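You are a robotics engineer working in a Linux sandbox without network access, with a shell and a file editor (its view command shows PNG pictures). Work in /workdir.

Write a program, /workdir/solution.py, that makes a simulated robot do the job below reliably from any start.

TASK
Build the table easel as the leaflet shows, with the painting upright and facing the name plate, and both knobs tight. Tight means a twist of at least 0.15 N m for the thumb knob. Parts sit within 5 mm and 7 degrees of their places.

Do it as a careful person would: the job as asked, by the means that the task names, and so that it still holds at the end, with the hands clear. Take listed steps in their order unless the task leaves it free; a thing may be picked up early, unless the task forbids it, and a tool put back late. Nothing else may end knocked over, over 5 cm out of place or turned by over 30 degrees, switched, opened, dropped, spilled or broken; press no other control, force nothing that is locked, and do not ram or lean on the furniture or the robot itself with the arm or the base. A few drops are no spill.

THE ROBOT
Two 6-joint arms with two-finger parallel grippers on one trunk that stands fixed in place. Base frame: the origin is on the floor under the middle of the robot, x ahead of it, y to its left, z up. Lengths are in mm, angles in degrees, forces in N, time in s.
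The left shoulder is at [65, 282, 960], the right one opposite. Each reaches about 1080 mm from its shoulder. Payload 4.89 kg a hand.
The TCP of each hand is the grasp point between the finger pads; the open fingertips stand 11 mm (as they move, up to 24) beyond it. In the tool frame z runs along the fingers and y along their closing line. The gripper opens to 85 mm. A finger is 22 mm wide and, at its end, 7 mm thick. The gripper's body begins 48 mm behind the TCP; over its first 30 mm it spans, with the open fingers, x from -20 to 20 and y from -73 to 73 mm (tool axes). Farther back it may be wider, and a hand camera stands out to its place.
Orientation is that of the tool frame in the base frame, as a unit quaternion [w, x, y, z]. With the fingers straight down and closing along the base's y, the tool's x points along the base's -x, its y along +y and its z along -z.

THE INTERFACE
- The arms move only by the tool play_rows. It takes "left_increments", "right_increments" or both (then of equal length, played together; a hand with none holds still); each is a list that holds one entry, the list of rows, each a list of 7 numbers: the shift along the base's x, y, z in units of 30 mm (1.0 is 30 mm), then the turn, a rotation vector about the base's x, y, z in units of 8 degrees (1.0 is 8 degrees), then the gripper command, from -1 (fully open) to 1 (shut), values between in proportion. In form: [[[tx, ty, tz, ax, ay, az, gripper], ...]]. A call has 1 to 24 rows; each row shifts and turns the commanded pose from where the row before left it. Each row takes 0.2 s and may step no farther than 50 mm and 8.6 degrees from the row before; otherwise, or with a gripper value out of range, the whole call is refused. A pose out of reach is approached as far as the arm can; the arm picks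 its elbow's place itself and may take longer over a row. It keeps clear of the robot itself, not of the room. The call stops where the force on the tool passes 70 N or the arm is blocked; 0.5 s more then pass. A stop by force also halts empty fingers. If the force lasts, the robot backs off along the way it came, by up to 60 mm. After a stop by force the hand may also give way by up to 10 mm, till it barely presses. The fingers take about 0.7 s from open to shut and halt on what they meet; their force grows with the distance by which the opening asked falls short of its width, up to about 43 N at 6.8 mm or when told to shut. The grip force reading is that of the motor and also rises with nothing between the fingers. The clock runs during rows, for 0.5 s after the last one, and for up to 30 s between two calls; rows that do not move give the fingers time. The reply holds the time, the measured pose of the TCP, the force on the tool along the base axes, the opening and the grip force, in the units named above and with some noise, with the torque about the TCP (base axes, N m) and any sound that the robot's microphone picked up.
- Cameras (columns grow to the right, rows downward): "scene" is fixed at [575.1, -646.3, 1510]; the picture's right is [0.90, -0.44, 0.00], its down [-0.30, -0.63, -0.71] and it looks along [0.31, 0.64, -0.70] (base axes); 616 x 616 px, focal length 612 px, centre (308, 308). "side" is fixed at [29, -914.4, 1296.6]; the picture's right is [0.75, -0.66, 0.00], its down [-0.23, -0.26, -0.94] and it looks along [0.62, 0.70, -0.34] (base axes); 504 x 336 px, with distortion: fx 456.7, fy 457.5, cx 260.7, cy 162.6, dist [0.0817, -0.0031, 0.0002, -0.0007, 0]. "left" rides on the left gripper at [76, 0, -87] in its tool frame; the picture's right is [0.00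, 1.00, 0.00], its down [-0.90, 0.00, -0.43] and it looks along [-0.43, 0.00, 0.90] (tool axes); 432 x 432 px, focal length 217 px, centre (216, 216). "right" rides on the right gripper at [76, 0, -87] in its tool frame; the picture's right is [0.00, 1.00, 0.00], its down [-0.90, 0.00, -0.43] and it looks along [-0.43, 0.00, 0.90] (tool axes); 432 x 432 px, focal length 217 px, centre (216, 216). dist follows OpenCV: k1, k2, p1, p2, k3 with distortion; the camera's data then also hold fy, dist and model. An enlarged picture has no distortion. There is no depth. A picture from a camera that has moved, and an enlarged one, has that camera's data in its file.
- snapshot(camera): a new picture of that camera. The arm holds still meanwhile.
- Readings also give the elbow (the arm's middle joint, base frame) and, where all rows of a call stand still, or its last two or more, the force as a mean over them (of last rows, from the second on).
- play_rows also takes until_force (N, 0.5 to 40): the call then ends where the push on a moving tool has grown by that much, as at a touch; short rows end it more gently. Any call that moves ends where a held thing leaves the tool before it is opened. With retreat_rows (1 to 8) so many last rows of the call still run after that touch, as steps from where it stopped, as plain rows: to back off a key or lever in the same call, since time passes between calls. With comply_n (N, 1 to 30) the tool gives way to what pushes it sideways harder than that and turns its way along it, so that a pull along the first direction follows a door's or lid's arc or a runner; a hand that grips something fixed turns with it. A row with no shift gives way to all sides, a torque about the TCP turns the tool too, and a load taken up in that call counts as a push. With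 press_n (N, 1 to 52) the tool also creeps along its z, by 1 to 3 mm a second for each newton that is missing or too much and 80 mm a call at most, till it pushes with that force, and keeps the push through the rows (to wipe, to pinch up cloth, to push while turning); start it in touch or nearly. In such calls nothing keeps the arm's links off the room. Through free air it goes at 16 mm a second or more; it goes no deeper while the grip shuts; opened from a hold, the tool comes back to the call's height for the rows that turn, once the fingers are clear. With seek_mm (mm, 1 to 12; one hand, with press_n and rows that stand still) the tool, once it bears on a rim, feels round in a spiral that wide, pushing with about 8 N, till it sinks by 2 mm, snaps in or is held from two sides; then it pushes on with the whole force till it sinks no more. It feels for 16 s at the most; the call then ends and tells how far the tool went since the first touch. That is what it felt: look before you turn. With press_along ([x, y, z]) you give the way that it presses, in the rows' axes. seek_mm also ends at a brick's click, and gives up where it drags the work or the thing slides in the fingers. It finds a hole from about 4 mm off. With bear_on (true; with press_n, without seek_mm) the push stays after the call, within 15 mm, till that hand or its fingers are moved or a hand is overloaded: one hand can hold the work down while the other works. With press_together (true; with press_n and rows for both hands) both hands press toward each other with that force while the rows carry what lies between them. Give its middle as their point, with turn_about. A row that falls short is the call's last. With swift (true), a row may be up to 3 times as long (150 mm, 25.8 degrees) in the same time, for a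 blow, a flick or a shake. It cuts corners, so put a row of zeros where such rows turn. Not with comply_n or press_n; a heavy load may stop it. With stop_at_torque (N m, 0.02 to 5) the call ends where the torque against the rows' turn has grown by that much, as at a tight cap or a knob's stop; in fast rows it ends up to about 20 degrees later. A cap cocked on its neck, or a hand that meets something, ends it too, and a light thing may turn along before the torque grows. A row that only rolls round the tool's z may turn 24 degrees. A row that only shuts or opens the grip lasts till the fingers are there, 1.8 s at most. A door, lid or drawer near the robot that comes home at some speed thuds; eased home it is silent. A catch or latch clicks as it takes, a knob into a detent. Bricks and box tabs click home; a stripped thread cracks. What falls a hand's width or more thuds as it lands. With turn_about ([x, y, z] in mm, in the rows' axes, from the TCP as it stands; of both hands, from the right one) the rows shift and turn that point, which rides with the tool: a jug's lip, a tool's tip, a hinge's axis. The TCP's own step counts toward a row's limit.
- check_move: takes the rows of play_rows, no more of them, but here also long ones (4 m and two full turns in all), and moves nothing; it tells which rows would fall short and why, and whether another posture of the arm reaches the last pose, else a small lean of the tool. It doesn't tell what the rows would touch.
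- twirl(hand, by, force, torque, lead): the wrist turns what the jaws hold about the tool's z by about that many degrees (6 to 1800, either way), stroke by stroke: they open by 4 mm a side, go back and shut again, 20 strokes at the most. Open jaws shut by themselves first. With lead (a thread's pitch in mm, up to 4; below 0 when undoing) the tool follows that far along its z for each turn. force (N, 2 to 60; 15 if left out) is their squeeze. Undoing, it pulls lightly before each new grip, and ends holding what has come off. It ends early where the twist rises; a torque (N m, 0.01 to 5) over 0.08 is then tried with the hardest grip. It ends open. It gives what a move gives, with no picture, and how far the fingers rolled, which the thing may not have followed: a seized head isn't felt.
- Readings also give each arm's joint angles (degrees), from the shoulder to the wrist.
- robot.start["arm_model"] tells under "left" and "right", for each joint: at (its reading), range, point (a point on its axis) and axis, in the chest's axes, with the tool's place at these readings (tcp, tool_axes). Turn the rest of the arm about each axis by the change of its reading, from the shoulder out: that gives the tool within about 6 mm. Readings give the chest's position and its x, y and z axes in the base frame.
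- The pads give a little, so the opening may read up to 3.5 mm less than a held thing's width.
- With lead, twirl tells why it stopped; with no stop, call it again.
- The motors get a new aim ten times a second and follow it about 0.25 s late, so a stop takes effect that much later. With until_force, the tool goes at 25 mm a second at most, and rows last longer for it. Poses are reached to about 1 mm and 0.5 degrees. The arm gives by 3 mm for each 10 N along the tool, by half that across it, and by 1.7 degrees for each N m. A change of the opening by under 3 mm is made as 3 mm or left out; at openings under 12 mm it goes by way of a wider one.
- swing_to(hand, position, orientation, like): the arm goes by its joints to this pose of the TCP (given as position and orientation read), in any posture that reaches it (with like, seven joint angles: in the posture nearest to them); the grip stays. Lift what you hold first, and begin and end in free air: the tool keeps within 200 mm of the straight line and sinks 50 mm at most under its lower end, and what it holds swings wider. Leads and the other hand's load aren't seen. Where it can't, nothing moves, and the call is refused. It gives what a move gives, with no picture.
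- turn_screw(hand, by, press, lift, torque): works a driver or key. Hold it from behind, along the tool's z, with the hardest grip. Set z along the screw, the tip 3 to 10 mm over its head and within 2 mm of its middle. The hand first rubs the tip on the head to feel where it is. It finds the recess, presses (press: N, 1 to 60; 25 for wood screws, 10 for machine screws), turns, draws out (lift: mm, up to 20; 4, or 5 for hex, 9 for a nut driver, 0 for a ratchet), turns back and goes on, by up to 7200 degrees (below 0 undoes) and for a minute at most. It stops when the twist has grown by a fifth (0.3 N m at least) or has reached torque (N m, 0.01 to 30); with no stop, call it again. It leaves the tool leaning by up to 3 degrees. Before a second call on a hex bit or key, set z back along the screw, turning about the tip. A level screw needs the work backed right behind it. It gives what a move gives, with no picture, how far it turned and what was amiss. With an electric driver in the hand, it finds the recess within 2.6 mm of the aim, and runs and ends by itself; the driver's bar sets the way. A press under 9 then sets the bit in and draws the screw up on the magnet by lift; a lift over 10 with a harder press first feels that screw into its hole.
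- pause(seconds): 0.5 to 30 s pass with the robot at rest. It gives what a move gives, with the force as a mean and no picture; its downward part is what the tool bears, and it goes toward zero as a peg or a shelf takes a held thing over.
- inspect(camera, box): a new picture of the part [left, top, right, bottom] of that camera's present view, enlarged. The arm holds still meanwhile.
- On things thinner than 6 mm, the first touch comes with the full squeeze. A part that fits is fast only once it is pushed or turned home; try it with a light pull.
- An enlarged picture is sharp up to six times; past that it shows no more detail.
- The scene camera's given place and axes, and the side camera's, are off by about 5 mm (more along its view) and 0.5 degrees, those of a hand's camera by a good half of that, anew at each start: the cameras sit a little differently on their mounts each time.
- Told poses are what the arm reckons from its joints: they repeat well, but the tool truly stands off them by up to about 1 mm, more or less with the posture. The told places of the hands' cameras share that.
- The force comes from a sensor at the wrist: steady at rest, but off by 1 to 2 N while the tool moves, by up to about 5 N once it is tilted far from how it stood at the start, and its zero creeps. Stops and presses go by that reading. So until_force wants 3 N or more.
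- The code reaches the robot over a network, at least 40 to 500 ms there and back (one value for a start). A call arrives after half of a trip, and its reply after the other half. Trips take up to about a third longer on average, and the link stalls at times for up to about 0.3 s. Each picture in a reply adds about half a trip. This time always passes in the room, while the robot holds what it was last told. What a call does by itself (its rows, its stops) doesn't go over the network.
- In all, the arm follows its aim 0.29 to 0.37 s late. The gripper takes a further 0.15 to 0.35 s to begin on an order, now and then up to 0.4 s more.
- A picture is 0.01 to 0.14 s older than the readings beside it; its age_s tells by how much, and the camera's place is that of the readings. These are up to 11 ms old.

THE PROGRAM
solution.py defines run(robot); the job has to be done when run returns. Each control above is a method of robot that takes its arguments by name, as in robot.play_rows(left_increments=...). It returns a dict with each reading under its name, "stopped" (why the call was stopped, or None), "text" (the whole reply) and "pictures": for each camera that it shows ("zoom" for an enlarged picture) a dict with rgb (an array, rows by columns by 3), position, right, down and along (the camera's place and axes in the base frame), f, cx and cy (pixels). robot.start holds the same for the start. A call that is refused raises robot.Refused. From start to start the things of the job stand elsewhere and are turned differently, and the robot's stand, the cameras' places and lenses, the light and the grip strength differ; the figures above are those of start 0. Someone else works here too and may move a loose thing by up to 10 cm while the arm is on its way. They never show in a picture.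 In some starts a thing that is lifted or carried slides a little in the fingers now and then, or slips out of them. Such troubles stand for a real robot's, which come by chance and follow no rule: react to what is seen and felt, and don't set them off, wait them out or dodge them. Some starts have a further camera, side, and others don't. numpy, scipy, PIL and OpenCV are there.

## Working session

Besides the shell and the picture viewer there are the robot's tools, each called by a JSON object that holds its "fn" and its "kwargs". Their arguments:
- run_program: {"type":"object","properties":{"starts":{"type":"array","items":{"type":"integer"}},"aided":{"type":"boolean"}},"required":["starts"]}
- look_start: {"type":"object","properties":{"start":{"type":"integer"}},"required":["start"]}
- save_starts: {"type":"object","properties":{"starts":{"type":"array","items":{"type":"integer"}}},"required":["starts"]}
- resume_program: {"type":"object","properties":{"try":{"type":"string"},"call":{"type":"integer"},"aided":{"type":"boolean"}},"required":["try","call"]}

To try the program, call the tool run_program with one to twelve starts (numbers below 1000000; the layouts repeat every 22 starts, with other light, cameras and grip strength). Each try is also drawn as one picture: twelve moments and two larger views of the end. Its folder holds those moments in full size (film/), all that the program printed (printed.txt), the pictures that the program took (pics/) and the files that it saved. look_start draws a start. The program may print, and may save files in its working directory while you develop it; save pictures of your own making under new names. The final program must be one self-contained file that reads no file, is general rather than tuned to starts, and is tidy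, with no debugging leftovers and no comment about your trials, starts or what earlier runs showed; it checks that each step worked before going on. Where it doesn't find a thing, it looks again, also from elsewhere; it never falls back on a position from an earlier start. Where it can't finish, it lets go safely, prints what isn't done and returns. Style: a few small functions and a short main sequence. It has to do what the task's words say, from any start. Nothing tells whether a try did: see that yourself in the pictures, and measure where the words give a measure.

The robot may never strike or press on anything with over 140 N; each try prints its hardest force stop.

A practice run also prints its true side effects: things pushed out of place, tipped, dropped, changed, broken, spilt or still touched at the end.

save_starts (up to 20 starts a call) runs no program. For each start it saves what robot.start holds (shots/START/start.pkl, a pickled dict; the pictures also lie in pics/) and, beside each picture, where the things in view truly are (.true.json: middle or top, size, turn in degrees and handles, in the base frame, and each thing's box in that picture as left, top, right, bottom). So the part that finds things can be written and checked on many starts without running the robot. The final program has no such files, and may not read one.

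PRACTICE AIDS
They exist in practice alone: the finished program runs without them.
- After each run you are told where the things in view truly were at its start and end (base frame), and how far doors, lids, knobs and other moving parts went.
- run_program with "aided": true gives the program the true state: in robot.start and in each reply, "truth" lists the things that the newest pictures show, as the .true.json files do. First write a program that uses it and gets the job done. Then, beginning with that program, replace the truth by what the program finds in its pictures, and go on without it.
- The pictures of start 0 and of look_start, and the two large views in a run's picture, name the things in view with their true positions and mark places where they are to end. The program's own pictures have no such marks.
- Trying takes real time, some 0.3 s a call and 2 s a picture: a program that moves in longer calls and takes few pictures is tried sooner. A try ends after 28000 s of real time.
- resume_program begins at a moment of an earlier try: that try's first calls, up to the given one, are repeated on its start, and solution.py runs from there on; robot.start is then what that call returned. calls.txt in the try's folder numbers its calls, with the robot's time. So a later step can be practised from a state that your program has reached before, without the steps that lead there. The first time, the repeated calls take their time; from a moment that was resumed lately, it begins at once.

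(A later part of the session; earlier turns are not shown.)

```bash
cd /workdir/dev; cat f_job.py g_main.py
```

```text
# ---------------------------------------------------------------- looking

def calibrate(hand):
    """Finds how the hand's camera truly sits; tries other backgrounds if the fingers don't stand out."""
    lens = true_lens(hand.picture, hand.mount)
    for x, y in ((730, 280), (730, 500), (600, 400)):
        if lens is None:
            hand.travel(tool((x, hand.side * y, 1080)), rest=2)
            lens = true_lens(hand.cell.robot.snapshot(camera=hand.name)['pictures'][hand.name], hand.mount)
    if lens is None:
        raise Trouble(f'the {hand.name} camera does not show its fingers clearly')
    hand.lens = lens


def take_stock(cell, strays=()):
    """Looks over the whole table, and once more from other places if a part is missing."""
    views = []
    for x, places in ((730, (500, 280, 60)), (790, (400, 170, -30))):
        for hand, y in product(cell.hands, places):
            hand.travel(tool((x, hand.side * y, 1080), 0, 5), rest=2)
            views.append(hand.look())
        overhead = Overhead(views)
        if not identify(cell, overhead, strays):
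            break
    missing = [name for name in ('base', *SEATS) if name not in cell.parts]
    if missing:
        raise Trouble(f'not found: {", ".join(missing)}')
    if cell.table is None:
        cell.table = table_extent(overhead, cell.others())
        Solids.front = cell.table[0, 0]


def look_round(cell, part, marks, margin):
    """Pictures of some points near a part, from the free poses, well apart, that show them best."""
    solids, hidden, options, views = cell.solids(), cell.solids(but=[part]).hide, [], []
    centre, heights = marks.mean(0), {275, min(275, 70 + norm(np.ptp(marks, axis=0)))}
    places = product((-270, -180, -90, 0, 90), range(-210, 211, 70), heights)
    for hand, place, yaw, lean in product(cell.hands, places, (0, 70, -70), (0, 25)):
        T = tool(centre + place, yaw, lean)
        if hand.room(T, solids, 85) > 25:
            view = View(hand.picture, T @ hand.lens, hand.occluders(T))
            eye = view.eye[:3, 3]
            seen = view.shows(marks, 30) & ~hidden(eye, marks)
            options.append([1.5 * seen.mean() - norm(eye - centre) / 400 - abs(yaw) / 1000, eye, hand, T])
    for _ in range(4 if options else 0):
        _, eye, hand, T = max(options, key=lambda option: option[0])
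        for option in options:
            option[0] -= max(0, 1 - norm(option[1] - eye) / 200)
        hand.travel(T, rest=2)
        views.append(hand.look(marks, margin))
    return views


def examine(cell, part, marks, margin, guesses, slack=0.0):
    """Looks round some points for a part that may lie in any pose, and yields it as it may lie."""
    if views := look_round(cell, part, marks, margin):
        yield from find_fallen(part, guesses, views, np.r_[marks.mean(0)[:2], TABLE], cell.others(part), slack)


def confirm(cell, name):
    """Examines a part closely where it is thought to lie, and tells whether it is found."""
    part = cell.parts[name]
    cell.parts[name] = next(examine(cell, part, part.points(), 30, [part.T]), part)
    return cell.parts[name] is not part


def search(cell, name, last):
    """Looks for a stray part where it was last, where the survey has it, and then all round."""
    guess, done = cell.parts[name], []
    seat = cell.parts['base'].T @ shift(*SEATS[name])
    guesses = [guess.T, seat, shift(z=TABLE + SOCKET + SHOULDER - seat[2, 3]) @ seat]
    field = np.array(list(product((-90, -30, 30, 90), (-90, -30, 30, 90), [TABLE + 8])))
    around = sorted(product((0, -180, 180, -360, 360, -540, 540), repeat=2), key=norm)
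    for centre in [last.middle()[:2], guess.middle()[:2], *(last.middle()[:2] + around)]:
        centre = np.clip(centre, cell.table[0] + 70, cell.table[1] - 30)
        if all(norm(centre - old) > 80 for old in done):
            done.append(centre)
            cell.parts[name] = last
            for part in examine(cell, last, field + (*centre, 0), 90, guesses, 0.15):
                cell.parts[name] = part
                if confirm(cell, name):
                    return
    raise Trouble(f'the {name} is lost')


def standoffs(hand, T):
    """Free poses a little short of T, from which the camera sees what lies there."""
    solids = hand.cell.solids()
    poses = [shift(z=up) @ T @ shift(z=-back) for back, up in ((55, 30), (30, 50), (75, 15), (0, 75), (25, 30))]
    return [pose for pose in poses if hand.room(pose, solids, hand.asked) > 6] + [shift(z=LIFT) @ T]


def refit(cell, part, guess, views, freedoms, least=0.48):
    """Fits a guess at a part to the views, and adopts it if they show it."""
    found = fit(guess, views, cell.others(part), freedoms) > least
    if found:
        part.T = guess.T
    return found


def locate(hand, part, T, mm=7.0, degrees=5.0):
    """Refits a part from a little short of the tool pose T, and tells whether it is there."""
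    poses, freedoms = standoffs(hand, T), lying(part, mm, 15 if part.kind in ('collar', 'knob') else degrees)
    for pose in poses[:1] + poses[-2:-1]:
        hand.travel(pose, rest=2)
        if refit(hand.cell, part, copy(part), [hand.look(part.points(), mm + 8)], freedoms):
            return True
    return False


def check_hold(hand):
    """Refits the held part, which may have slid or swung between the pads."""
    part, view = hand.held, hand.look(hand.held.points(), 12)
    y, pads = view.tool[:3, 1], carry(view.tool, (0, 0, 12))
    x, swing = np.cross(y, Z), 3 if part.kind in ('collar', 'crest') else 8
    part.T = view.tool @ hand.hold
    guess = copy(part)
    fit(guess, [view], hand.cell.others(part), [twist(2 * x), twist(12 * Z), twist(axis=swing * y, about=pads)], 8)
    turns = 0.4 * x, 1.5 * y, (3 if part.kind == 'knob' else 0.4) * Z
    refit(hand.cell, part, guess, [view], [twist(1.5 * e) for e in (x, y, Z)] + [twist(axis=a, about=pads) for a in turns])
    hand.hold = inv(view.tool) @ part.T


# ---------------------------------------------------------------- handling

def take(hand, part, grip):
    """Shuts the fingers on a part after a close look at it."""
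    hand.asked = hand.opening = grip.open
    if not locate(hand, part, part.T @ grip.T):
        raise Trouble(f'the {part.kind} is not where it was', part)
    hand.move(over(part.T @ grip.T, 24), rest=2)
    pads = carry(part.T @ grip.T, [(0, 0, 15)])
    if not refit(hand.cell, part, copy(part), [hand.look(pads, 75)], lying(part, 3, 0.5), 0.6):
        grip.cost += 2
        raise Trouble(f'the {part.kind} is not where it was', part)
    goal = part.T @ grip.T
    hand.move(over(goal, 20), rest=1)
    hand.follow(line(hand.aim, goal, 5), rest=1, until_force=8)
    short = (hand.pose() - goal)[:3, 3] @ (over(goal, 1) - goal)[:3, 3]
    if short < 2.5:
        hand.open(0)
    if short >= 2.5 or abs(hand.opening - grip.width + 1) > 3.5:
        grip.cost += 2
        let_go(hand, grip.open)
        raise Trouble(f'the fingers missed the {part.kind}', part)


def let_go(hand, opening, rise=LIFT):
    hand.held = None
    hand.open(opening)
    hand.move(over(hand.aim, rise), 20)


def rise_to(hand, height):
    """Levels the held part by raising its low side, so that it cannot jam, and lifts it to this height."""
    part = hand.held
    level = shift(*part.T[:2, 3], part.underside()) @ turn(heading(part.T) * Z)
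    poses = line(part.T, level, 4, 2) + line(level, shift(z=max(0, height - level[2, 3])) @ level, 10)
    hand.glide([T @ inv(hand.hold) for T in poses])


def pick(hand, part, grip):
    """Takes a part and lifts it; one that hangs on the posts is lifted right off them."""
    take(hand, part, grip)
    hand.held, hand.hold, hand.source = part, inv(grip.T), part.T
    axes = carry(hand.cell.parts['base'].T, list(product((SPAN, -SPAN), [POST_LINE], range(34, 190, 4))))
    if 'post 2' in hand.cell.seated and part.T[2, 2] > 0.98 and Solids([part]).distance(axes).min() < -2:
        rise_to(hand, TABLE + ENTRY['bar'] + 16)
    else:
        hand.move(shift(z=LIFT) @ hand.aim, 10)


def put_down(hand, spot):
    """Sets the held part down on the table, or back in its block."""
    part = hand.held
    hand.travel(shift(z=LIFT) @ spot @ inv(hand.hold), rest=1)
    check_hold(hand)
    hand.move(shift(z=22) @ spot @ inv(hand.hold), rest=1)
    hand.follow(line(hand.aim, shift(z=-27) @ hand.aim, 4), until_force=5)
    let_go(hand, hand.opening + 10)
    part.T = spot


def drag(cell, part, goal):
    """Slides a part that is too wide or too far to lift; it is held by one of its holes."""
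    for _ in range(4):
        _, hand, grip = plan_drag(cell, part, goal)
        if hand is None:
            raise Trouble(f'the {part.kind} cannot be drawn nearer')
        take(hand, part, grip)
        hold = inv(part.T) @ hand.aim
        hand.glide([T @ hold for T in line(part.T, goal, 12, 3)], rest=1)
        part.T = goal
        let_go(hand, grip.open, 15)
        if not locate(hand, part, goal @ grip.T, 20, 12):
            raise Trouble(f'the {part.kind} did not follow the hand', part)
        d, r = gap(part.T, goal)
        if norm(d) < 12 and norm(r) < 6:
            return


def clear_lane(cell, part, site):
    """A path along which a part can slide; for the wide painting, loose parts are set aside."""
    loose = [name for name in SEATS if part.kind == 'painting' and kind_of(name) in FLAT and name not in cell.seated]
    path = slide_path(cell, part, cell.solids(but=[part, *map(cell.parts.get, loose)]))
    lane = Solids([Part(part.kind, shift(z=TABLE - part.points()[:, 2].min()) @ T) for T in path])
    for name in loose:
        points = cell.parts[name].points()
        if lane.distance(points).min() < 12 < Solids([part]).distance(points).min():
            relocate(cell, name, site, lane)
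    return path


def slide(cell, part, path):
    """Slides a part that no grip suits, with the fingertips pressed on its top, as long as it is seen to follow."""
    path, hand, press, opening = plan_slide(cell, part, path)
    hand.asked = hand.opening = opening
    if not locate(hand, part, part.T @ press):
        raise Trouble(f'the {part.kind} is not where it was', part)
    hand.move(shift(z=15) @ part.T @ press, rest=1)
    hand.follow(line(hand.aim, shift(z=-19) @ hand.aim, 4), until_force=5)
    for i in range(1, len(path), 4):
        hold, leg = inv(part.T) @ hand.aim, [part.T] + path[i:i + 4]
        poses = [T @ hold for A, B in zip(leg, leg[1:]) for T in line(A, B, 7, 4)]
        stopped = hand.follow([hand.aim] * 2 + poses, rest=1, press_n=10, press_along=[0, 0, -1])
        part.T = leg[-1]
        due = part.points()
        seen = refit(cell, part, copy(part), [hand.look(due, 25)], lying(part, 12, 15, 2, 2))
        if stopped or not seen or norm(part.points() - due, axis=1).max() > 18:
            break
    clear = shift(z=LIFT + 10) @ hand.aim
    hand.follow(line(hand.aim, clear, 10))
    hand.move(clear, 10, rest=2)
    hand.aim = hand.pose()


def shove(part, hand, start, push):
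    """Pushes a leaning part off what it leans on."""
    hand.asked = hand.opening = 0.0
    hand.travel(shift(z=LIFT) @ start, rest=2)
    hand.follow(line(hand.aim, start, 5), until_force=8)
    hand.follow(line(hand.aim, shift(*push) @ start, 5), until_force=20)
    part.T = shift(*(hand.aim - start)[:2, 3]) @ part.T
    hand.move(shift(z=LIFT) @ hand.aim, 10)


def relocate(cell, name, site, lane=Solids([])):
    """Moves a part to a place off the lane from which it can be seated; a fallen one is turned up step by step."""
    for _ in range(8):
        part = cell.parts[name]
        spot, hand, grip = plan_relocation(cell, name, site, lane)
        turned = spot is None or not (upright(part.T) and upright(spot))
        if spot is None and abs(part.T[2, :3]).max() < 0.99 and (plan := plan_shove(cell, part)):
            shove(part, *plan)
        elif spot is None:
            slide(cell, part, clear_lane(cell, part, site))
        elif hand is None:
            drag(cell, part, spot)
        else:
            pick(hand, part, grip)
            put_down(hand, spot)
        if turned and not confirm(cell, name):
            raise Trouble(f'the {name} did not stay where it was put', part)
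        if plan_seating(cell, name, site)[1]:
            return
    raise Trouble(f'the {name} cannot be made ready')


def place_base(cell):
    """Draws the base to where both arms reach it; parts in the way are set aside."""
    site, away = choose_site(cell)
    for name in SEATS:
        if cell.parts[name] in away or not upright(cell.parts[name].T):
            relocate(cell, name, site, sweep(cell.parts['base'], site))
    if site is not cell.parts['base'].T:
        drag(cell, cell.parts['base'], site)


# ---------------------------------------------------------------- seating

def bearers(name):
    """The parts that lead this one to its seat, with points that mark where it enters them."""
    kind, _, number = name.partition(' ')
    if kind in ('post', 'plate'):
        return {'base': oblong(*SIZE[kind][:2], 30, *SEATS[name][:2])}
    if kind in ('painting', 'crest'):
        return {'ledge': oblong(133, 10, 18)} if kind == 'painting' else {'rail': MORTISE + 12 * Z}
    top = np.r_[oblong(10, 10, SHOULDER), [186.5 * Z]]
    return {f'post {n}': top for n in number or '12'}


def vantage(hand, near, marks, tried):
    """The free pose, close to this one and not yet tried, from which the camera best sees these points."""
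    cell, part = hand.cell, hand.held
    solids, load = cell.solids(but=[part]), carry(hand.hold, OUTLINE[part.kind])
    aside = near[:3, 1]
    ahead = np.cross(aside, Z)
    best = (-1e9, near)
    for x, y, z, lean in product((0, 40, 80, 120), (25, -25, 45, -45, 70, -70), (0, 40, 90), (0, 20)):
        T = shift(*x * ahead + y * aside + z * Z) @ near @ turn(-lean * Y)
        cost = (norm((T - near)[:3, 3]) + 3 * lean + norm((T - hand.aim)[:3, 3]) / 10) / 400
        cost += any(norm((T - old)[:3, 3]) < 35 for old in tried)
        if 1 - cost > best[0] and hand.room(T, solids, load=load) > 8:
            view = View(hand.picture, T @ hand.lens, hand.occluders(T))
            hidden = Solids([*cell.others(part), Part(part.kind, T @ hand.hold)]).hide
            seen = [view.shows(marks + d, 25) & ~hidden(view.eye[:3, 3], marks + d) for d in (3 * aside, -3 * aside)]
            best = max(best, (np.mean(seen) - cost, T), key=lambda option: option[0])
    tried.append(best[1])
    return best[1]


def sight_bearer(hand, name, marks):
    """Refits a part of the easel that the next one goes onto, and tells whether it is there."""
    cell, part = hand.cell, hand.cell.parts[name]
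    anchor = part.at(z=SHOULDER if part.kind == 'post' else 0)
    if part.kind == 'post' and 'rail' in cell.seated:
        if not sight_bearer(hand, 'rail', marks):
            return False
        anchor = min((cell.parts['rail'].at(x) for x in (SPAN, -SPAN)), key=lambda hole: norm(hole - anchor))
    height = TABLE + SEATS.get(name, (0, 0, 0))[2]
    guess = Part(part.kind, shift(*anchor[:2], height) @ turn(heading(part.T) * Z))
    if part.kind != 'post':
        views = [hand.look(part.points(), 8), hand.look(marks, 25)]
        return refit(cell, part, guess, views, lying(guess, 6, 3, 0.3, 1.0))
    freedoms = [twist(1.2 * X), twist(1.2 * Y), twist(0.3 * Z)]
    if 'rail' not in cell.seated:
        freedoms = [twist(5 * X), twist(5 * Y), twist(0.7 * Z)]
        freedoms += [twist(axis=a, about=guess.at(z=175)) for a in (1.5 * X, 1.5 * Y, 3 * Z)]
    return refit(cell, part, guess, [hand.look(marks, 18)], freedoms)


def seat_and_mouth(cell, name):
    """Poses of a part in its seat and where it begins to enter."""
    base, leads = cell.parts['base'].T, [cell.parts[n] for n in bearers(name)]
    seat, lead = base @ shift(*SEATS[name]), leads[0]
    entry = TABLE + ENTRY[kind_of(name)]
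    if lead.kind == 'base':
        return seat, shift(z=entry - TABLE - SEATS[name][2]) @ seat
    poses = []
    for height in (TABLE + SEATS[name][2], entry):
        points = np.array([part.at(z=height - part.T[2, 3]) for part in leads])
        along = points[0] - points[1] if len(leads) == 2 else lead.T[:3, 0]
        off = (np.degrees(np.arctan2(along[1], along[0])) - heading(base) + 45) % 90 - 45
        poses.append(shift(*points.mean(0)[:2], height) @ turn((heading(base) + off) * Z))
    return poses


def hover(hand, name, yaw, tried):
    """Brings the held part beside its place, so that the camera sees both, and refits them."""
    cell = hand.cell
    near = shift(z=22) @ seat_and_mouth(cell, name)[1] @ turn(yaw * Z) @ inv(hand.hold)
    for bearer, marks in bearers(name).items():
        marks = carry(cell.parts[bearer].T, marks)
        hand.travel(vantage(hand, near, marks, tried), rest=2)
        if not sight_bearer(hand, bearer, marks):
            return False
    check_hold(hand)
    return True


PECKS = np.array([(0, 0), (0, 1), (0, -1), (1, 0), (-1, 0), (1, 1), (-1, -1), (1, -1), (-1, 1), (0, 2), (0, -2)])


def peck(hand, above, seat):
    """Lowers the held part from the one pose toward the other till it bears, and gives its height."""
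    rise_to(hand, above[2, 3])
    hand.move(above @ inv(hand.hold), rest=2)
    hand.follow(line(hand.aim, shift(z=-5) @ seat @ inv(hand.hold), 4), until_force=8)
    return hand.held.T[2, 3]


def shortfall(hand, seat):
    """How far the held part is seen to be over its seat."""
    check_hold(hand)
    return hand.held.underside() - seat[2, 3]


def ease_home(hand, seat, short):
    """Works a part that has entered down to its seat. The bar is shifted till its groove takes the painting."""
    part = hand.held
    for x, y in ((2, 0), (4, 0), (2, 2), (2, -2), (4, 3), (4, -3)) if part.kind == 'bar' else [(0, 0)] * 2:
        if short > 3:
            aim = seat @ shift(x * np.sign(part.T[2, 0]), y)
            above = shift(*(aim if part.kind == 'bar' else part.T)[:2, 3], part.underside() + 2)
            peck(hand, above @ turn(heading(part.T) * Z), aim)
            short = min(short, shortfall(hand, seat))
    return short < 6


def lower(hand, seat, mouth, pecks):
    """Lowers the held part into its seat; tries round about while it stands on a rim."""
    depth = mouth[2, 3] - seat[2, 3]
    for x, y in pecks * (0.9 if depth < 11 else 1.5):
        peck(hand, mouth @ shift(x, y, 4), seat @ shift(x, y))
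        if (short := shortfall(hand, seat)) < depth - min(26 if depth > 30 else 7, depth / 2):
            return ease_home(hand, seat @ shift(x, y), short)
    return False


def catch_thread(hand, seat, mouth, pecks):
    """Sets the held knob on its stud. It has caught if it sinks 2 mm below the tip, which is 8 over the rail."""
    inward = hand.cell.parts['rail'].at() - seat[:3, 3]
    beside = shift(*35 * inward[:2] / norm(inward[:2]))
    rail = peck(hand, beside @ shift(z=6) @ mouth, beside @ seat)
    for x, y in pecks * 1.3:
        if 4 < peck(hand, mouth @ shift(x, y, rail - seat[2, 3] + 3), seat @ shift(x, y)) - rail < 7:
            return True
    hand.move(turn(45 * Z, hand.held.at()) @ hand.aim)
    return False


def insert(hand, name, yaw):
    """Brings the held part into its seat; looks again from elsewhere if it does not go in."""
    tried, way = [], catch_thread if hand.held.kind == 'knob' else lower
    for count in (5, 11, 11):
        if hover(hand, name, yaw, tried):
            seat, mouth = (T @ turn(yaw * Z) for T in seat_and_mouth(hand.cell, name))
            hand.travel(shift(z=16) @ mouth @ inv(hand.hold))
            if way(hand, seat, mouth, PECKS[:count]):
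                return
            rise_to(hand, mouth[2, 3] + 16)
    raise Trouble(f'the {name} does not go in')


def tighten(hand):
    """Screws the held knob down till the twist is well over what counts as tight."""
    knob, hand.held = hand.held, None
    for _ in range(6):
        stopped = hand.note(hand.cell.robot.twirl(hand=hand.name, by=1800, force=20, torque=0.22, lead=1.0))
        hand.aim = hand.pose()
        if stopped:
            break
    if 'torque asked' not in (stopped or ''):
        raise Trouble('the knob did not screw on', knob)


def install(cell, name):
    """One step of the leaflet: fetches a part, seats it, and looks whether it stays there."""
    site = cell.parts['base'].T
    if plan_seating(cell, name, site)[1] is None:
        relocate(cell, name, site)
    _, hand, grip, goal = plan_seating(cell, name, site)
    part, yaw = cell.parts[name], heading(inv(site) @ goal)
    unsure = part.kind not in ALIKE and not upright(part.T)
    pick(hand, part, grip)
    insert(hand, name, yaw)
    rise = ENTRY[part.kind] + TABLE - part.T[2, 3] + 22
    if part.kind == 'knob':
        tighten(hand)
    let_go(hand, grip.width + 8, rise)
    part.T = seat_and_mouth(cell, name)[0] @ turn(yaw * Z)
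    if not locate(hand, part, part.T @ grip.T, 6, 3) or (unsure and confirm(cell, name) and not in_seat(cell, name)):
        raise Trouble(f'the {name} is not in its seat', part)
    cell.seated.append(name)


def in_seat(cell, name):
    d, r = gap(cell.parts['base'].T @ shift(*SEATS[name]), cell.parts[name].T)
    return norm(d) < 3.5 and any(norm(gap(turn(yaw * Z), turn(r))[1]) < 5 for yaw in ALIKE.get(kind_of(name), [0]))


# ---------------------------------------------------------------- the whole job

def clear_hands(cell):
    """Puts back whatever is held, and takes both hands away from the table."""
    for hand in cell.hands:
        if hand.held:
            put_down(hand, hand.source)
    for hand in sorted(cell.hands, key=lambda hand: -norm((hand.aim - hand.home)[:3, 3])):
        hand.travel(hand.home)
        hand.open(85)


def see_through(cell, step, *names):
    """Does a step; after a mishap it looks over the table anew, finds what has strayed and tries again."""
    for _ in range(6):
        try:
            return step(cell, *names)
        except Trouble as trouble:
            print(f'Trying again: {trouble}.')
            strays = {name: cell.parts[name] for name in SEATS if name in names or cell.parts[name] is trouble.lost}
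            clear_hands(cell)
            take_stock(cell, strays)
            for name, last in strays.items():
                search(cell, name, last)
            if names and in_seat(cell, *names):
                return cell.seated.extend(names)
    raise Trouble('the same step went wrong six times')


def run(robot):
    cell = Cell(robot)
    try:
        for hand in cell.hands:
            calibrate(hand)
        take_stock(cell)
        see_through(cell, place_base)
        for name in SEATS:
            see_through(cell, install, name)
        clear_hands(cell)
        print('The easel is built.')
    except (Trouble, robot.Refused) as trouble:
        print(f'Not done: {", ".join(name for name in SEATS if name not in cell.seated)} ({trouble}).')
        with suppress(Trouble, robot.Refused):
            clear_hands(cell)
```

```bash
cd /workdir/dev; cat a_geometry.py c_robot.py
```

```text
"""Builds the table easel: posts, collars, ledge, painting, clamp bar, rail, knobs, crest, plate.

Poses are 4 x 4 matrices in the base frame (mm, degrees). A part's frame lies in the middle of
its underside, with x along its length and -y toward its front.
"""
from contextlib import suppress
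from copy import copy
from functools import cache, cached_property
from heapq import heappop, heappush
from itertools import islice, product, takewhile

import cv2
import numpy as np
from numpy.linalg import inv, norm
from numpy.lib.stride_tricks import sliding_window_view
from scipy.ndimage import gaussian_filter1d, maximum_filter, maximum_filter1d
from scipy.spatial.transform import Rotation

TABLE = 740.0
X, Y, Z = np.eye(3)


class Trouble(Exception):
    """A step did not work out; lost is a part that is not where it was thought to be."""

    def __init__(self, text, lost=None):
        super().__init__(text)
        self.lost = lost


# ---------------------------------------------------------------- poses

def shift(x=0.0, y=0.0, z=0.0):
    T = np.eye(4)
    T[:3, 3] = x, y, z
    return T


def turn(vector, about=(0, 0, 0)):
    """Rotation by a rotation vector (degrees) about a point."""
    T = np.eye(4)
    T[:3, :3] = Rotation.from_rotvec(vector, degrees=True).as_matrix()
    T[:3, 3] = about - T[:3, :3] @ about
    return T


def carry(T, points):
    return np.asarray(points, float) @ T[:3, :3].T + T[:3, 3]


def gap(A, B):
    """Shift and rotation vector that lead from pose A to pose B."""
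    return B[:3, 3] - A[:3, 3], Rotation.from_matrix(B[:3, :3] @ A[:3, :3].T).as_rotvec(degrees=True)


def line(A, B, step=40.0, angle=7.0):
    """Evenly spaced poses from A (left out) to B."""
    d, r = gap(A, B)
    n = int(max(norm(d) / step, norm(r) / angle)) + 1
    return [shift(*d * k / n) @ turn(r * k / n, A[:3, 3]) @ A for k in range(1, n + 1)]


def heading(T):
    return np.degrees(np.arctan2(T[1, 0], T[0, 0]))


def upright(T):
    return T[2, 2] > 0.9995


def over(T, height):
    """A tool pose drawn back, upward if it can be, square to the line along which the fingers close."""
    up = Z - T[2, 1] * T[:3, 1] - T[2, 1] ** 4 * T[:3, 2]
    return shift(*height * up / norm(up)) @ T


def tool(point, yaw=0.0, lean=0.0):
    """Fingers down at a point; they lean toward the heading yaw, away from the camera."""
    return shift(*point) @ turn(yaw * Z) @ turn((180 - lean) * Y)


def twist(slide=(0, 0, 0), axis=(0, 0, 0), about=(0, 0, 0)):
    """A small motion: a slide (mm) and a turn (degrees) about a point."""
    w = np.radians(axis)
    return np.r_[slide - np.cross(w, about), w]


def flow(motion):
    """The rigid motion that a twist leads to."""
    v, w = motion[:3], motion[3:]
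    return shift(*v + np.cross(w, v) / 2 + np.cross(w, np.cross(w, v)) / 6) @ turn(np.degrees(w))


# ---------------------------------------------------------------- the parts' shapes

def oblong(lx, ly, z, x=0.0, y=0.0):
    return np.array([(x + a * lx / 2, y + b * ly / 2, z) for a, b in ((1, 1), (-1, 1), (-1, -1), (1, -1))])


def circle(r, z, n=12):
    a = (np.arange(n) + 0.5) * 2 * np.pi / n
    return np.c_[r * np.cos(a), r * np.sin(a), np.full(n, z)]


def edge(a, b, face, other, outline=False):
    """Samples along an edge: point, step to the next, normals of both faces, seen only as an outline."""
    n = max(2, round(norm(b - a) / 0.7))
    rest = np.r_[(b - a) / (n + 1), face / norm(face), other / norm(other), outline]
    return [np.r_[a + (b - a) * (k + 1) / (n + 1), rest] for k in range(n)]


def loft(*rings, round_=False):
    """Edges of the convex body that spans these polygons."""
    rings = np.array(rings)
    along = np.roll(rings, -1, 1) - rings
    sides = np.cross(along[:-1], np.diff(rings, axis=0))
    cap = np.cross(along[0, 0], along[0, 1])
    faces = [np.tile(-cap, (rings.shape[1], 1)), *sides, np.tile(cap, (rings.shape[1], 1))]
    out = []
    for i, k in product(range(len(rings)), range(rings.shape[1])):
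        out += edge(rings[i, k], rings[i, k] + along[i, k], faces[i][k], faces[i + 1][k])
        if i:
            out += edge(rings[i - 1, k], rings[i, k], faces[i][k], faces[i][k - 1], round_)
    return out


def block(lx, ly, top, bottom=0.0):
    return loft(oblong(lx, ly, bottom), oblong(lx, ly, top))


def rim(ring, normal=Z):
    return [s for a, b in zip(ring, np.roll(ring, -1, 0)) for s in edge(a, b, normal, normal)]


def bores(ring, depth, places):
    """Rims of holes that go right through, at these places along x."""
    return [s for x in places for s in rim(ring + (x, 0, depth)) + rim(ring + (x, 0, 0), -Z)]


SPAN = 88.0                              # posts to either side of the easel's middle
POST_LINE, SLOT_LINE = 7.0, -37.3        # sockets and name plate slot in the base
SHOULDER = 166.0                         # a post's wood; the stud stands on it
HOLE, MORTISE = oblong(15.4, 15.4, 0), oblong(21.4, 7.4, 0)
DISC, LABEL = (circle(r, 0, n=36)[:, [1, 2, 0]] + 36 * Z for r in (25.2, 22.9))
SUN = loft(DISC - 5 * Y, DISC + 5 * Y, round_=True) + rim(LABEL - 6.2 * Y, -Y) + rim(LABEL + 6.2 * Y, Y)
STAMP = [oblong(64 - d, 18.6 - d, -3.1)[:, [0, 2, 1]] + 22 * Z for d in (0, 2.4)]
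# Edges of one half of the open gripper that its own camera sees (tool frame).
JAW = np.array([
    [(11, -49.72, -25.5), (11, -49.47, 4.88)], [(11, -44.35, -25.72), (11, -44.37, 4.74)],
    [(11, -48.59, -26.97), (11, -44.59, -26.75)], [(8.56, -50.05, 10.81), (8.56, -44.48, 10.44)],
    [(-11, -42.97, -25.28), (-11, -42.98, 2.79)], [(4.98, -42.98, 10.74), (-5.01, -42.98, 10.74)],
    [(18.16, -31, -48.18), (18.16, -20.95, -59.94)], [(18.39, -39.55, -56.09), (18.39, -32.43, -64.44)],
    [(11.37, -14.59, -49.74), (11.37, -8.04, -49.75)], [(11.43, -6.96, -49.99), (11.43, -1.05, -51.58)],
    [(7.51, -66.49, -34.04), (7.51, -60.69, -31.85)], [(-10.05, -59.61, -54.09), (-10.05, -61.07, -42.72)]])
EDGES = {
    'base': block(230, 110, 30) + rim(oblong(72, 7.4, 30, 0, SLOT_LINE))
    + rim(oblong(15, 15, 30, SPAN, POST_LINE)) + rim(oblong(15, 15, 30, -SPAN, POST_LINE)),
    'post': loft(oblong(10, 10, 0), oblong(14, 14, 2), oblong(14, 14, SHOULDER - 2.7), oblong(10.4, 10.4, SHOULDER))
    + loft(circle(3, SHOULDER), circle(3, 184.6), circle(2, 186), round_=True),
    'collar': block(27.5, 27.5, 19.75, 0.25) + bores(HOLE, 20, [0]),
    'ledge': block(220, 42, 18) + bores(HOLE, 18, [-SPAN, SPAN]) + rim(oblong(133, 10.6, 18)),
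    'painting': block(130, 6, 90),
    'bar': block(220, 28, 16) + bores(HOLE, 16, [-SPAN, SPAN]) + rim(oblong(133, 10.6, 0), -Z),
    'rail': block(220, 26, 12) + bores(circle(4, 0, n=16), 12, [-SPAN, SPAN]) + bores(MORTISE, 12, [0]),
    'knob': loft(circle(13.5, 5.5), circle(13.5, 16), circle(9, 20), round_=True)
    + loft(circle(7.9, 0), circle(7.9, 5.5), round_=True) + rim(circle(3.5, 0), -Z),
    'crest': loft(oblong(18, 4, 0), oblong(20.3, 6.3, 1.5), oblong(20.3, 6.3, 9)) + block(29.4, 12.6, 15.7, 9)
    + [s for s in SUN if s[2] > 15.7],
    'plate': block(70, 6, 34) + [s for ring in STAMP for s in rim(ring, -Y)],
    'post block': block(170, 60, 26),
    'panel block': block(170, 110, 18),
    'leaflet': block(196, 426, 268),
    'fingers': [s for a, b in np.r_[JAW, JAW * (1, -1, 1)] for s in edge(a, b, X, X)],
}
EDGES = {kind: np.array(samples) for kind, samples in EDGES.items()}
OUTLINE = {kind: samples[::13, :3] for kind, samples in EDGES.items()}
SIZE = {kind: np.ptp(samples[:, :3], axis=0) for kind, samples in EDGES.items()}
# Solid boxes of each kind of part: length, width, bottom, top.
SOLIDS = {kind: [(lx, ly, 0, lz)] for kind, (lx, ly, lz) in SIZE.items()}
SOLIDS['fingers'] = []
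SOLIDS['leaflet'] = [(196, 426, 0, 90), (132, 426, 90, 180), (68, 426, 180, 268)]
SOLIDS['post'] = [(10, 10, 0, SHOULDER), (14, 14, 2, SHOULDER - 3), (4.2, 4.2, SHOULDER, 184.6)]
SOLIDS['knob'] = [(11, 11, 0, 20), (19, 19, 5.5, 16), (26, 7, 5.5, 16), (7, 26, 5.5, 16)]
SOLIDS['crest'] = [(18, 4, 0, 9), (29, 12, 9, 15), (30, 11, 15, 56), (48, 11, 29, 43), (12, 11, 56, 60)]


class Part:
    def __init__(self, kind, T):
        self.kind, self.T = kind, T

    def at(self, x=0.0, y=0.0, z=0.0):
        return carry(self.T, (x, y, z))

    def middle(self):
        return self.at(z=SIZE[self.kind][2] / 2)

    def points(self):
        return carry(self.T, OUTLINE[self.kind])

    def underside(self):
        """The height of the highest corner of its underside."""
        return carry(self.T, oblong(*SIZE[self.kind][:2], 0))[:, 2].max()


class Solids:
    """The boxes of some parts, for questions of distance and of sight."""
    front = 0.0                          # x of the table's front edge, once it is seen

    def __init__(self, parts):
        boxes = [(inv(p.T @ shift(z=(lo + hi) / 2)), (lx / 2, ly / 2, (hi - lo) / 2))
                 for p in parts for lx, ly, lo, hi in SOLIDS[p.kind]]
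        self.frames = np.array([b[0] for b in boxes]).reshape(-1, 4, 4)
        self.half = np.array([b[1] for b in boxes]).reshape(-1, 1, 3)

    def local(self, points):
        return points @ self.frames[:, :3, :3].transpose(0, 2, 1) + self.frames[:, None, :3, 3]

    def distance(self, points):
        out = np.abs(self.local(points)) - self.half
        return (norm(np.maximum(out, 0), axis=2) + np.minimum(out.max(2), 0)).min(0, initial=1e3)

    def clearance(self, balls, table=TABLE):
        """The least distance of these balls from the solids and the table."""
        off_table = np.maximum(balls[:, 2] - table, self.front - 2 - balls[:, 0])
        return (np.minimum(self.distance(balls[:, :3]), off_table) - balls[:, 3]).min()

    def hide(self, eye, points):
        start, half = self.local(eye[None]), self.half - 0.3
        ray = self.local(points) - start + 1e-9
        a, b = (-half - start) / ray, (half - start) / ray
        enter, leave = np.minimum(a, b).max(2), np.maximum(a, b).min(2)
        return ((enter < leave) & (enter < 1) & (leave > 0)).any(0)


# ---------------------------------------------------------------- the arm's shape

UPPER, FORE, ASIDE, WRIST, HAND = 425.0, 392.2, 133.3, 100.0, 242.0


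def joints(side, T):
    """Swing, upper arm, elbow, wrist pitch, wrist yaw and roll (radians), or None if out of reach."""
    z = T[:3, 2]
    w = T[:3, 3] - HAND * z - (60, side * 420, 960)
    if np.hypot(w[0], w[1]) < 280:
        return None
    swing = np.arctan2(w[1], w[0]) + side * np.arcsin(ASIDE / np.hypot(w[0], w[1]))
    ahead, left = np.array([[np.cos(swing), np.sin(swing), 0], [-np.sin(swing), np.cos(swing), 0]])
    link = np.array([-z[2] * left[1], z[2] * left[0], z[0] * left[1] - z[1] * left[0]])
    link /= norm(link) + 1e-9
    r, h = (w - WRIST * link) @ ahead, w[2] - WRIST * link[2]
    bend = (r * r + h * h - UPPER ** 2 - FORE ** 2) / (2 * UPPER * FORE)
    pitch = np.arctan2(link[2], link @ ahead)
    roll = np.arctan2(T[:3, 1] @ link, -T[:3, 0] @ link)
    if not -0.8 < bend < 0.985 or abs(roll) > 2.95 or abs(z @ left) > 0.88 or not -1.0 < pitch < 1.65:
        return None
    elbow = np.arccos(bend)
    upper = np.arctan2(r, h) - np.arctan2(FORE * np.sin(elbow), UPPER + FORE * bend)
    return np.array([swing, upper, elbow, pitch, np.arcsin(z @ left), roll])


def links(side, q):
    """Tool pose and the balls (x, y, z, radius) of forearm and wrist at these joint angles."""
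    swing, upper, elbow, pitch, yaw, roll = q
    ahead, left = np.array([[np.cos(swing), np.sin(swing), 0], [-np.sin(swing), np.cos(swing), 0]])
    knee = (60, side * 420, 960) + UPPER * (np.sin(upper) * ahead + np.cos(upper) * Z)
    end = knee + FORE * (np.sin(upper + elbow) * ahead + np.cos(upper + elbow) * Z)
    link = np.cos(pitch) * ahead + np.sin(pitch) * Z
    z = np.cos(yaw) * (np.sin(pitch) * ahead - np.cos(pitch) * Z) + np.sin(yaw) * left
    across = np.cos(yaw) * left - np.sin(yaw) * (np.sin(pitch) * ahead - np.cos(pitch) * Z)
    first = end - side * ASIDE * left
    T = shift(*first + WRIST * link + HAND * z)
    T[:3, :3] = np.c_[np.sin(roll) * across - np.cos(roll) * link, np.cos(roll) * across + np.sin(roll) * link, z]
    balls = np.r_[np.linspace(knee, end, 9), np.linspace(end + side * 30 * left, first, 5),
                  np.linspace(first - 30 * link, first + WRIST * link, 4), [first + WRIST * link - 30 * z]]
    return T, np.c_[balls, np.full(len(balls), 52.0)]


def fingertip(opening):
    """How far the fingertips stand beyond the TCP."""
    return np.sqrt(57.0 ** 2 - (opening / 2 - 5) ** 2) - 32.0


@cache
def gripper(opening):
    """Balls (x, y, z, radius) of the gripper in the tool frame."""
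    tip, y = fingertip(opening), opening / 2
    finger = [(x, y + 3.5, tip - 3.5 - 7 * k, 3.6) for x in (-7.5, 0, 7.5) for k in range(5)]
    finger += [(x, y + dy, tip - dz, r) for x in (-6, 6)
               for dy, dz, r in ((8, 27, 7), (12, 40, 9), (22, 50, 11))]
    finger += [(x, dy, z, 13) for x in (-7, 7) for dy, z in
               ((10, -61), (28, -61), (44 + y * 0.38, tip - 66), (48 + y * 0.28, -75), (46 + y * 0.3, -92))]
    finger += [(x, y + 10 + k * (6 - y), tip - 42 - k * (14 + tip), 9) for x in (-10, 10) for k in (0, 0.3, 0.6)]
    body = [(0, 0, -85, 27), (0, 0, -112, 39)] + [(0, 0, z, 43) for z in (-140, -170, -200)]
    body += [(x, dy, z, 13) for dy in (-7, 7) for x, z in ((-45, -102), (-45, -120), (50, -125))]
    body += [(x, dy, z, 12) for dy in (-9, 9) for x, z in ((80, -97), (73, -107), (87, -109), (80, -118))]
    return np.r_[finger, np.array(finger) * (1, -1, 1, 1), body]


def placed(T, balls):
    return np.c_[carry(T, balls[:, :3]), balls[:, 3]]


# ---------------------------------------------------------------- the hands

def camera_pose(picture):
    T = shift(*picture['position'])
    T[:3, :3] = Rotation.from_matrix(np.c_[picture['right'], picture['down'], picture['along']]).as_matrix()
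    return T


class Hand:
    """One arm with its gripper and camera."""

    def __init__(self, cell, name, side):
        self.cell, self.name, self.side = cell, name, side
        self.aim = self.pose()                                  # the commanded pose
        self.opening, self.asked = 85.0, 85.0
        self.held = self.hold = None                            # a part, and its pose in the tool frame
        self.source = None                                      # where the held part came from
        self.picture = cell.robot.start['pictures'][name]
        self.mount = inv(self.aim) @ camera_pose(self.picture)  # the camera as told
        self.lens = self.mount                                  # the camera as calibrated
        self.home = tool((440, side * 400, 1060))

    def reading(self, what):
        return self.cell.readings[f'{self.name}_{what}']

    def pose(self):
        T = shift(*self.reading('position'))
        T[:3, :3] = Rotation.from_quat(np.roll(self.reading('orientation'), -1)).as_matrix()
        return T

    def balls(self, T=None, opening=None):
        """The balls of gripper, wrist and forearm with the tool at T; None if out of reach."""
        q = joints(self.side, self.aim if T is None else T)
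        if q is None and T is not None:
            return None
        balls = placed(self.aim if T is None else T, gripper(self.opening if opening is None else opening))
        return balls if q is None else np.r_[balls, links(self.side, q)[1]]

    def occluders(self, T):
        """The gripper's balls that stand before its own camera."""
        balls = gripper(self.opening)
        return placed(T, balls[norm(balls[:, :3] - self.lens[:3, 3], axis=1) > 45])

    def room(self, T, solids, opening=None, load=None):
        """The least distance of the arm at T, and of its load (tool frame), from the solids."""
        balls = self.balls(T, opening)
        if balls is None:
            return -1e3
        if load is not None:
            balls = np.r_[balls, np.c_[carry(T, load), np.zeros(len(load))]]
        return solids.clearance(balls, TABLE - 4)

    def note(self, reply):
        self.cell.readings.update(reply)
        if self.held:
            self.held.T = self.pose() @ self.hold
        return reply['stopped']

    def follow(self, poses, rest=0, **options):
        """Plays rows through these poses and tells why they stopped early, if they did."""
        poses = list(poses) + [poses[-1] if poses else self.aim] * rest
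        for i in range(0, len(poses), 24):
            path = [self.aim] + poses[i:i + 24]
            rows = [[*(d / 30).tolist(), *(r / 8).tolist(), 1 - self.asked / 42.5]
                    for d, r in map(gap, path, path[1:])]
            stopped = self.note(self.cell.robot.play_rows(**{f'{self.name}_increments': [rows]}, **options))
            self.aim = self.pose() if stopped else path[-1]
            if stopped and "row's line" in stopped:
                way = path[-1][:3, 3] - path[0][:3, 3]
                self.aim = shift(*way * (way @ (self.aim - path[0])[:3, 3]) / (way @ way)) @ path[0]
            if self.held and ('left the tool' in (stopped or '') or self.reading('opening') < self.opening - 3.5):
                self.slipped()
            if stopped:
                return stopped
        return None

    def slipped(self):
        """Gives the load up for lost, unless the fingers have caught it again by its top."""
        part, self.held = self.held, None
        self.follow([], rest=4)
        self.opening = max(0.0, float(self.reading('opening')))
        if self.opening > 2.5:
            top = carry(self.aim, fingertip(self.opening) * Z)[2] + 10
            self.held, self.hold = part, inv(self.aim) @ shift(z=top - part.points()[:, 2].max()) @ part.T
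        raise Trouble(f'the {part.kind} slipped in the fingers', part)

    def move(self, T, step=40.0, rest=0):
        """Goes straight to T."""
        self.glide(line(self.aim, T, step), rest)

    def glide(self, poses, rest=0):
        stopped = self.follow(poses, rest)
        if stopped:
            raise Trouble(f'the {self.name} hand {stopped}')

    def open(self, opening):
        self.asked = float(np.clip(opening, 0, 85))
        self.follow([self.aim])
        self.opening = float(np.clip(self.reading('opening'), 0, 85))

    def raised(self, T, height):
        """Joint angles for T lifted by this much, and drawn in as far as the reach demands."""
        inward = (60, self.side * 420, T[2, 3]) - T[:3, 3]
        for pull in range(0, 260, 20):
            q = joints(self.side, shift(*height * Z + pull * inward / norm(inward)) @ T)
            if q is not None:
                return q
        raise Trouble(f'the {self.name} hand cannot reach there')

    def route(self, goal):
        """Poses that lead to the goal, over the lowest height that clears everything."""
        solids = self.cell.solids(but=[self.held])
        load = carry(self.hold, OUTLINE[self.held.kind]) if self.held else None
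        ends = [self.room(T, solids, load=load) for T in (self.aim, goal)]
        best = (-1e9, None)
        for height in (0, 830, 880, 930, 980, 1030, 1080, 1130, 1180):
            stops = [self.raised(T, max(0, h - T[2, 3])) for T, h in
                     ((self.aim, 0), (self.aim, height), (goal, height), (goal, 0))]
            path = []
            for a, b in zip(stops, stops[1:]):
                n = int(np.abs((b - a) * (1000, 900, 600, 400, 400, 200)).sum() / 22) + 1
                path += [links(self.side, a + (b - a) * k / n)[0] for k in range(1, n + 1)]
            spare = min(self.room(T, solids, load=load) - min(25, *(end - 2 + 0.25 * norm((T - E)[:3, 3])
                        for end, E in zip(ends, (self.aim, goal)))) for T in path)
            best = max(best, (spare, path), key=lambda option: option[0])
            if spare >= 0:
                break
        rows = [self.aim]
        for T, following in zip(best[1], best[1][1:]):
            d, r = gap(rows[-1], following)
            if norm(d) > 44 or norm(r) > 8:
                rows += line(rows[-1], T, 46, 8.3)
        return rows[1:] + line(rows[-1], goal, 46, 8.3)

    def travel(self, goal, rest=0):
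        """Goes to the goal through free air, with the other hand at home."""
        for other in self.cell.hands:
            if other is not self and goal is not self.home and norm((other.aim - other.home)[:3, 3]) > 5:
                other.travel(other.home)
        self.glide(self.route(goal), rest)
        d, r = gap(self.aim, self.pose())
        if rest and (norm(d) > 1.5 or norm(r) > 0.6):
            self.aim = self.pose()
            self.move(goal, rest=rest)

    def look(self, points=None, margin=0.0):
        """A picture from the hand's camera, enlarged to these points if any are given."""
        box = window(self.picture, self.aim @ self.lens, points, margin)
        picture = self.cell.robot.inspect(camera=self.name, box=box)['pictures']['zoom']
        T = camera_pose(picture) @ inv(self.mount)
        view = View(picture, T @ self.lens, self.occluders(T))
        view.tool = T
        return view


def window(picture, eye, points, margin):
    """The square of a camera's picture that holds these points and a margin (mm) around them."""
    size = picture['rgb'].shape[0]
    if points is None:
        return [0, 0, size, size]
    p = carry(inv(eye), points)
    pixels = np.clip((picture['cx'], picture['cy']) + picture['f'] * p[:, :2] / np.maximum(p[:, 2:], 1), 0, size)
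    side = int(np.clip(np.ptp(pixels, axis=0).max() + 2 * margin * picture['f'] / p[:, 2].mean(), size / 5, size))
    left, top = np.clip((pixels.min(0) + pixels.max(0) - side) / 2, 0, size - side).astype(int).tolist()
    return [left, top, left + side, top + side]


class Cell:
    """The robot and what it knows of the table."""

    def __init__(self, robot):
        self.robot, self.readings = robot, dict(robot.start)
        self.parts, self.seated, self.table = {}, [], None
        self.hands = [Hand(self, 'left', 1), Hand(self, 'right', -1)]

    def others(self, *but):
        return [part for part in self.parts.values() if part not in but]

    def solids(self, but=()):
        return Solids(self.others(*but))

    def look(self, points=None, margin=0.0):
        """A picture from the scene camera, enlarged to these points if any are given."""
        start = self.robot.start['pictures']['scene']
        box = window(start, camera_pose(start), points, margin)
        picture = self.robot.inspect(camera='scene', box=box)['pictures']['zoom']
        return View(picture, camera_pose(picture), np.vstack([hand.balls() for hand in self.hands]))
```

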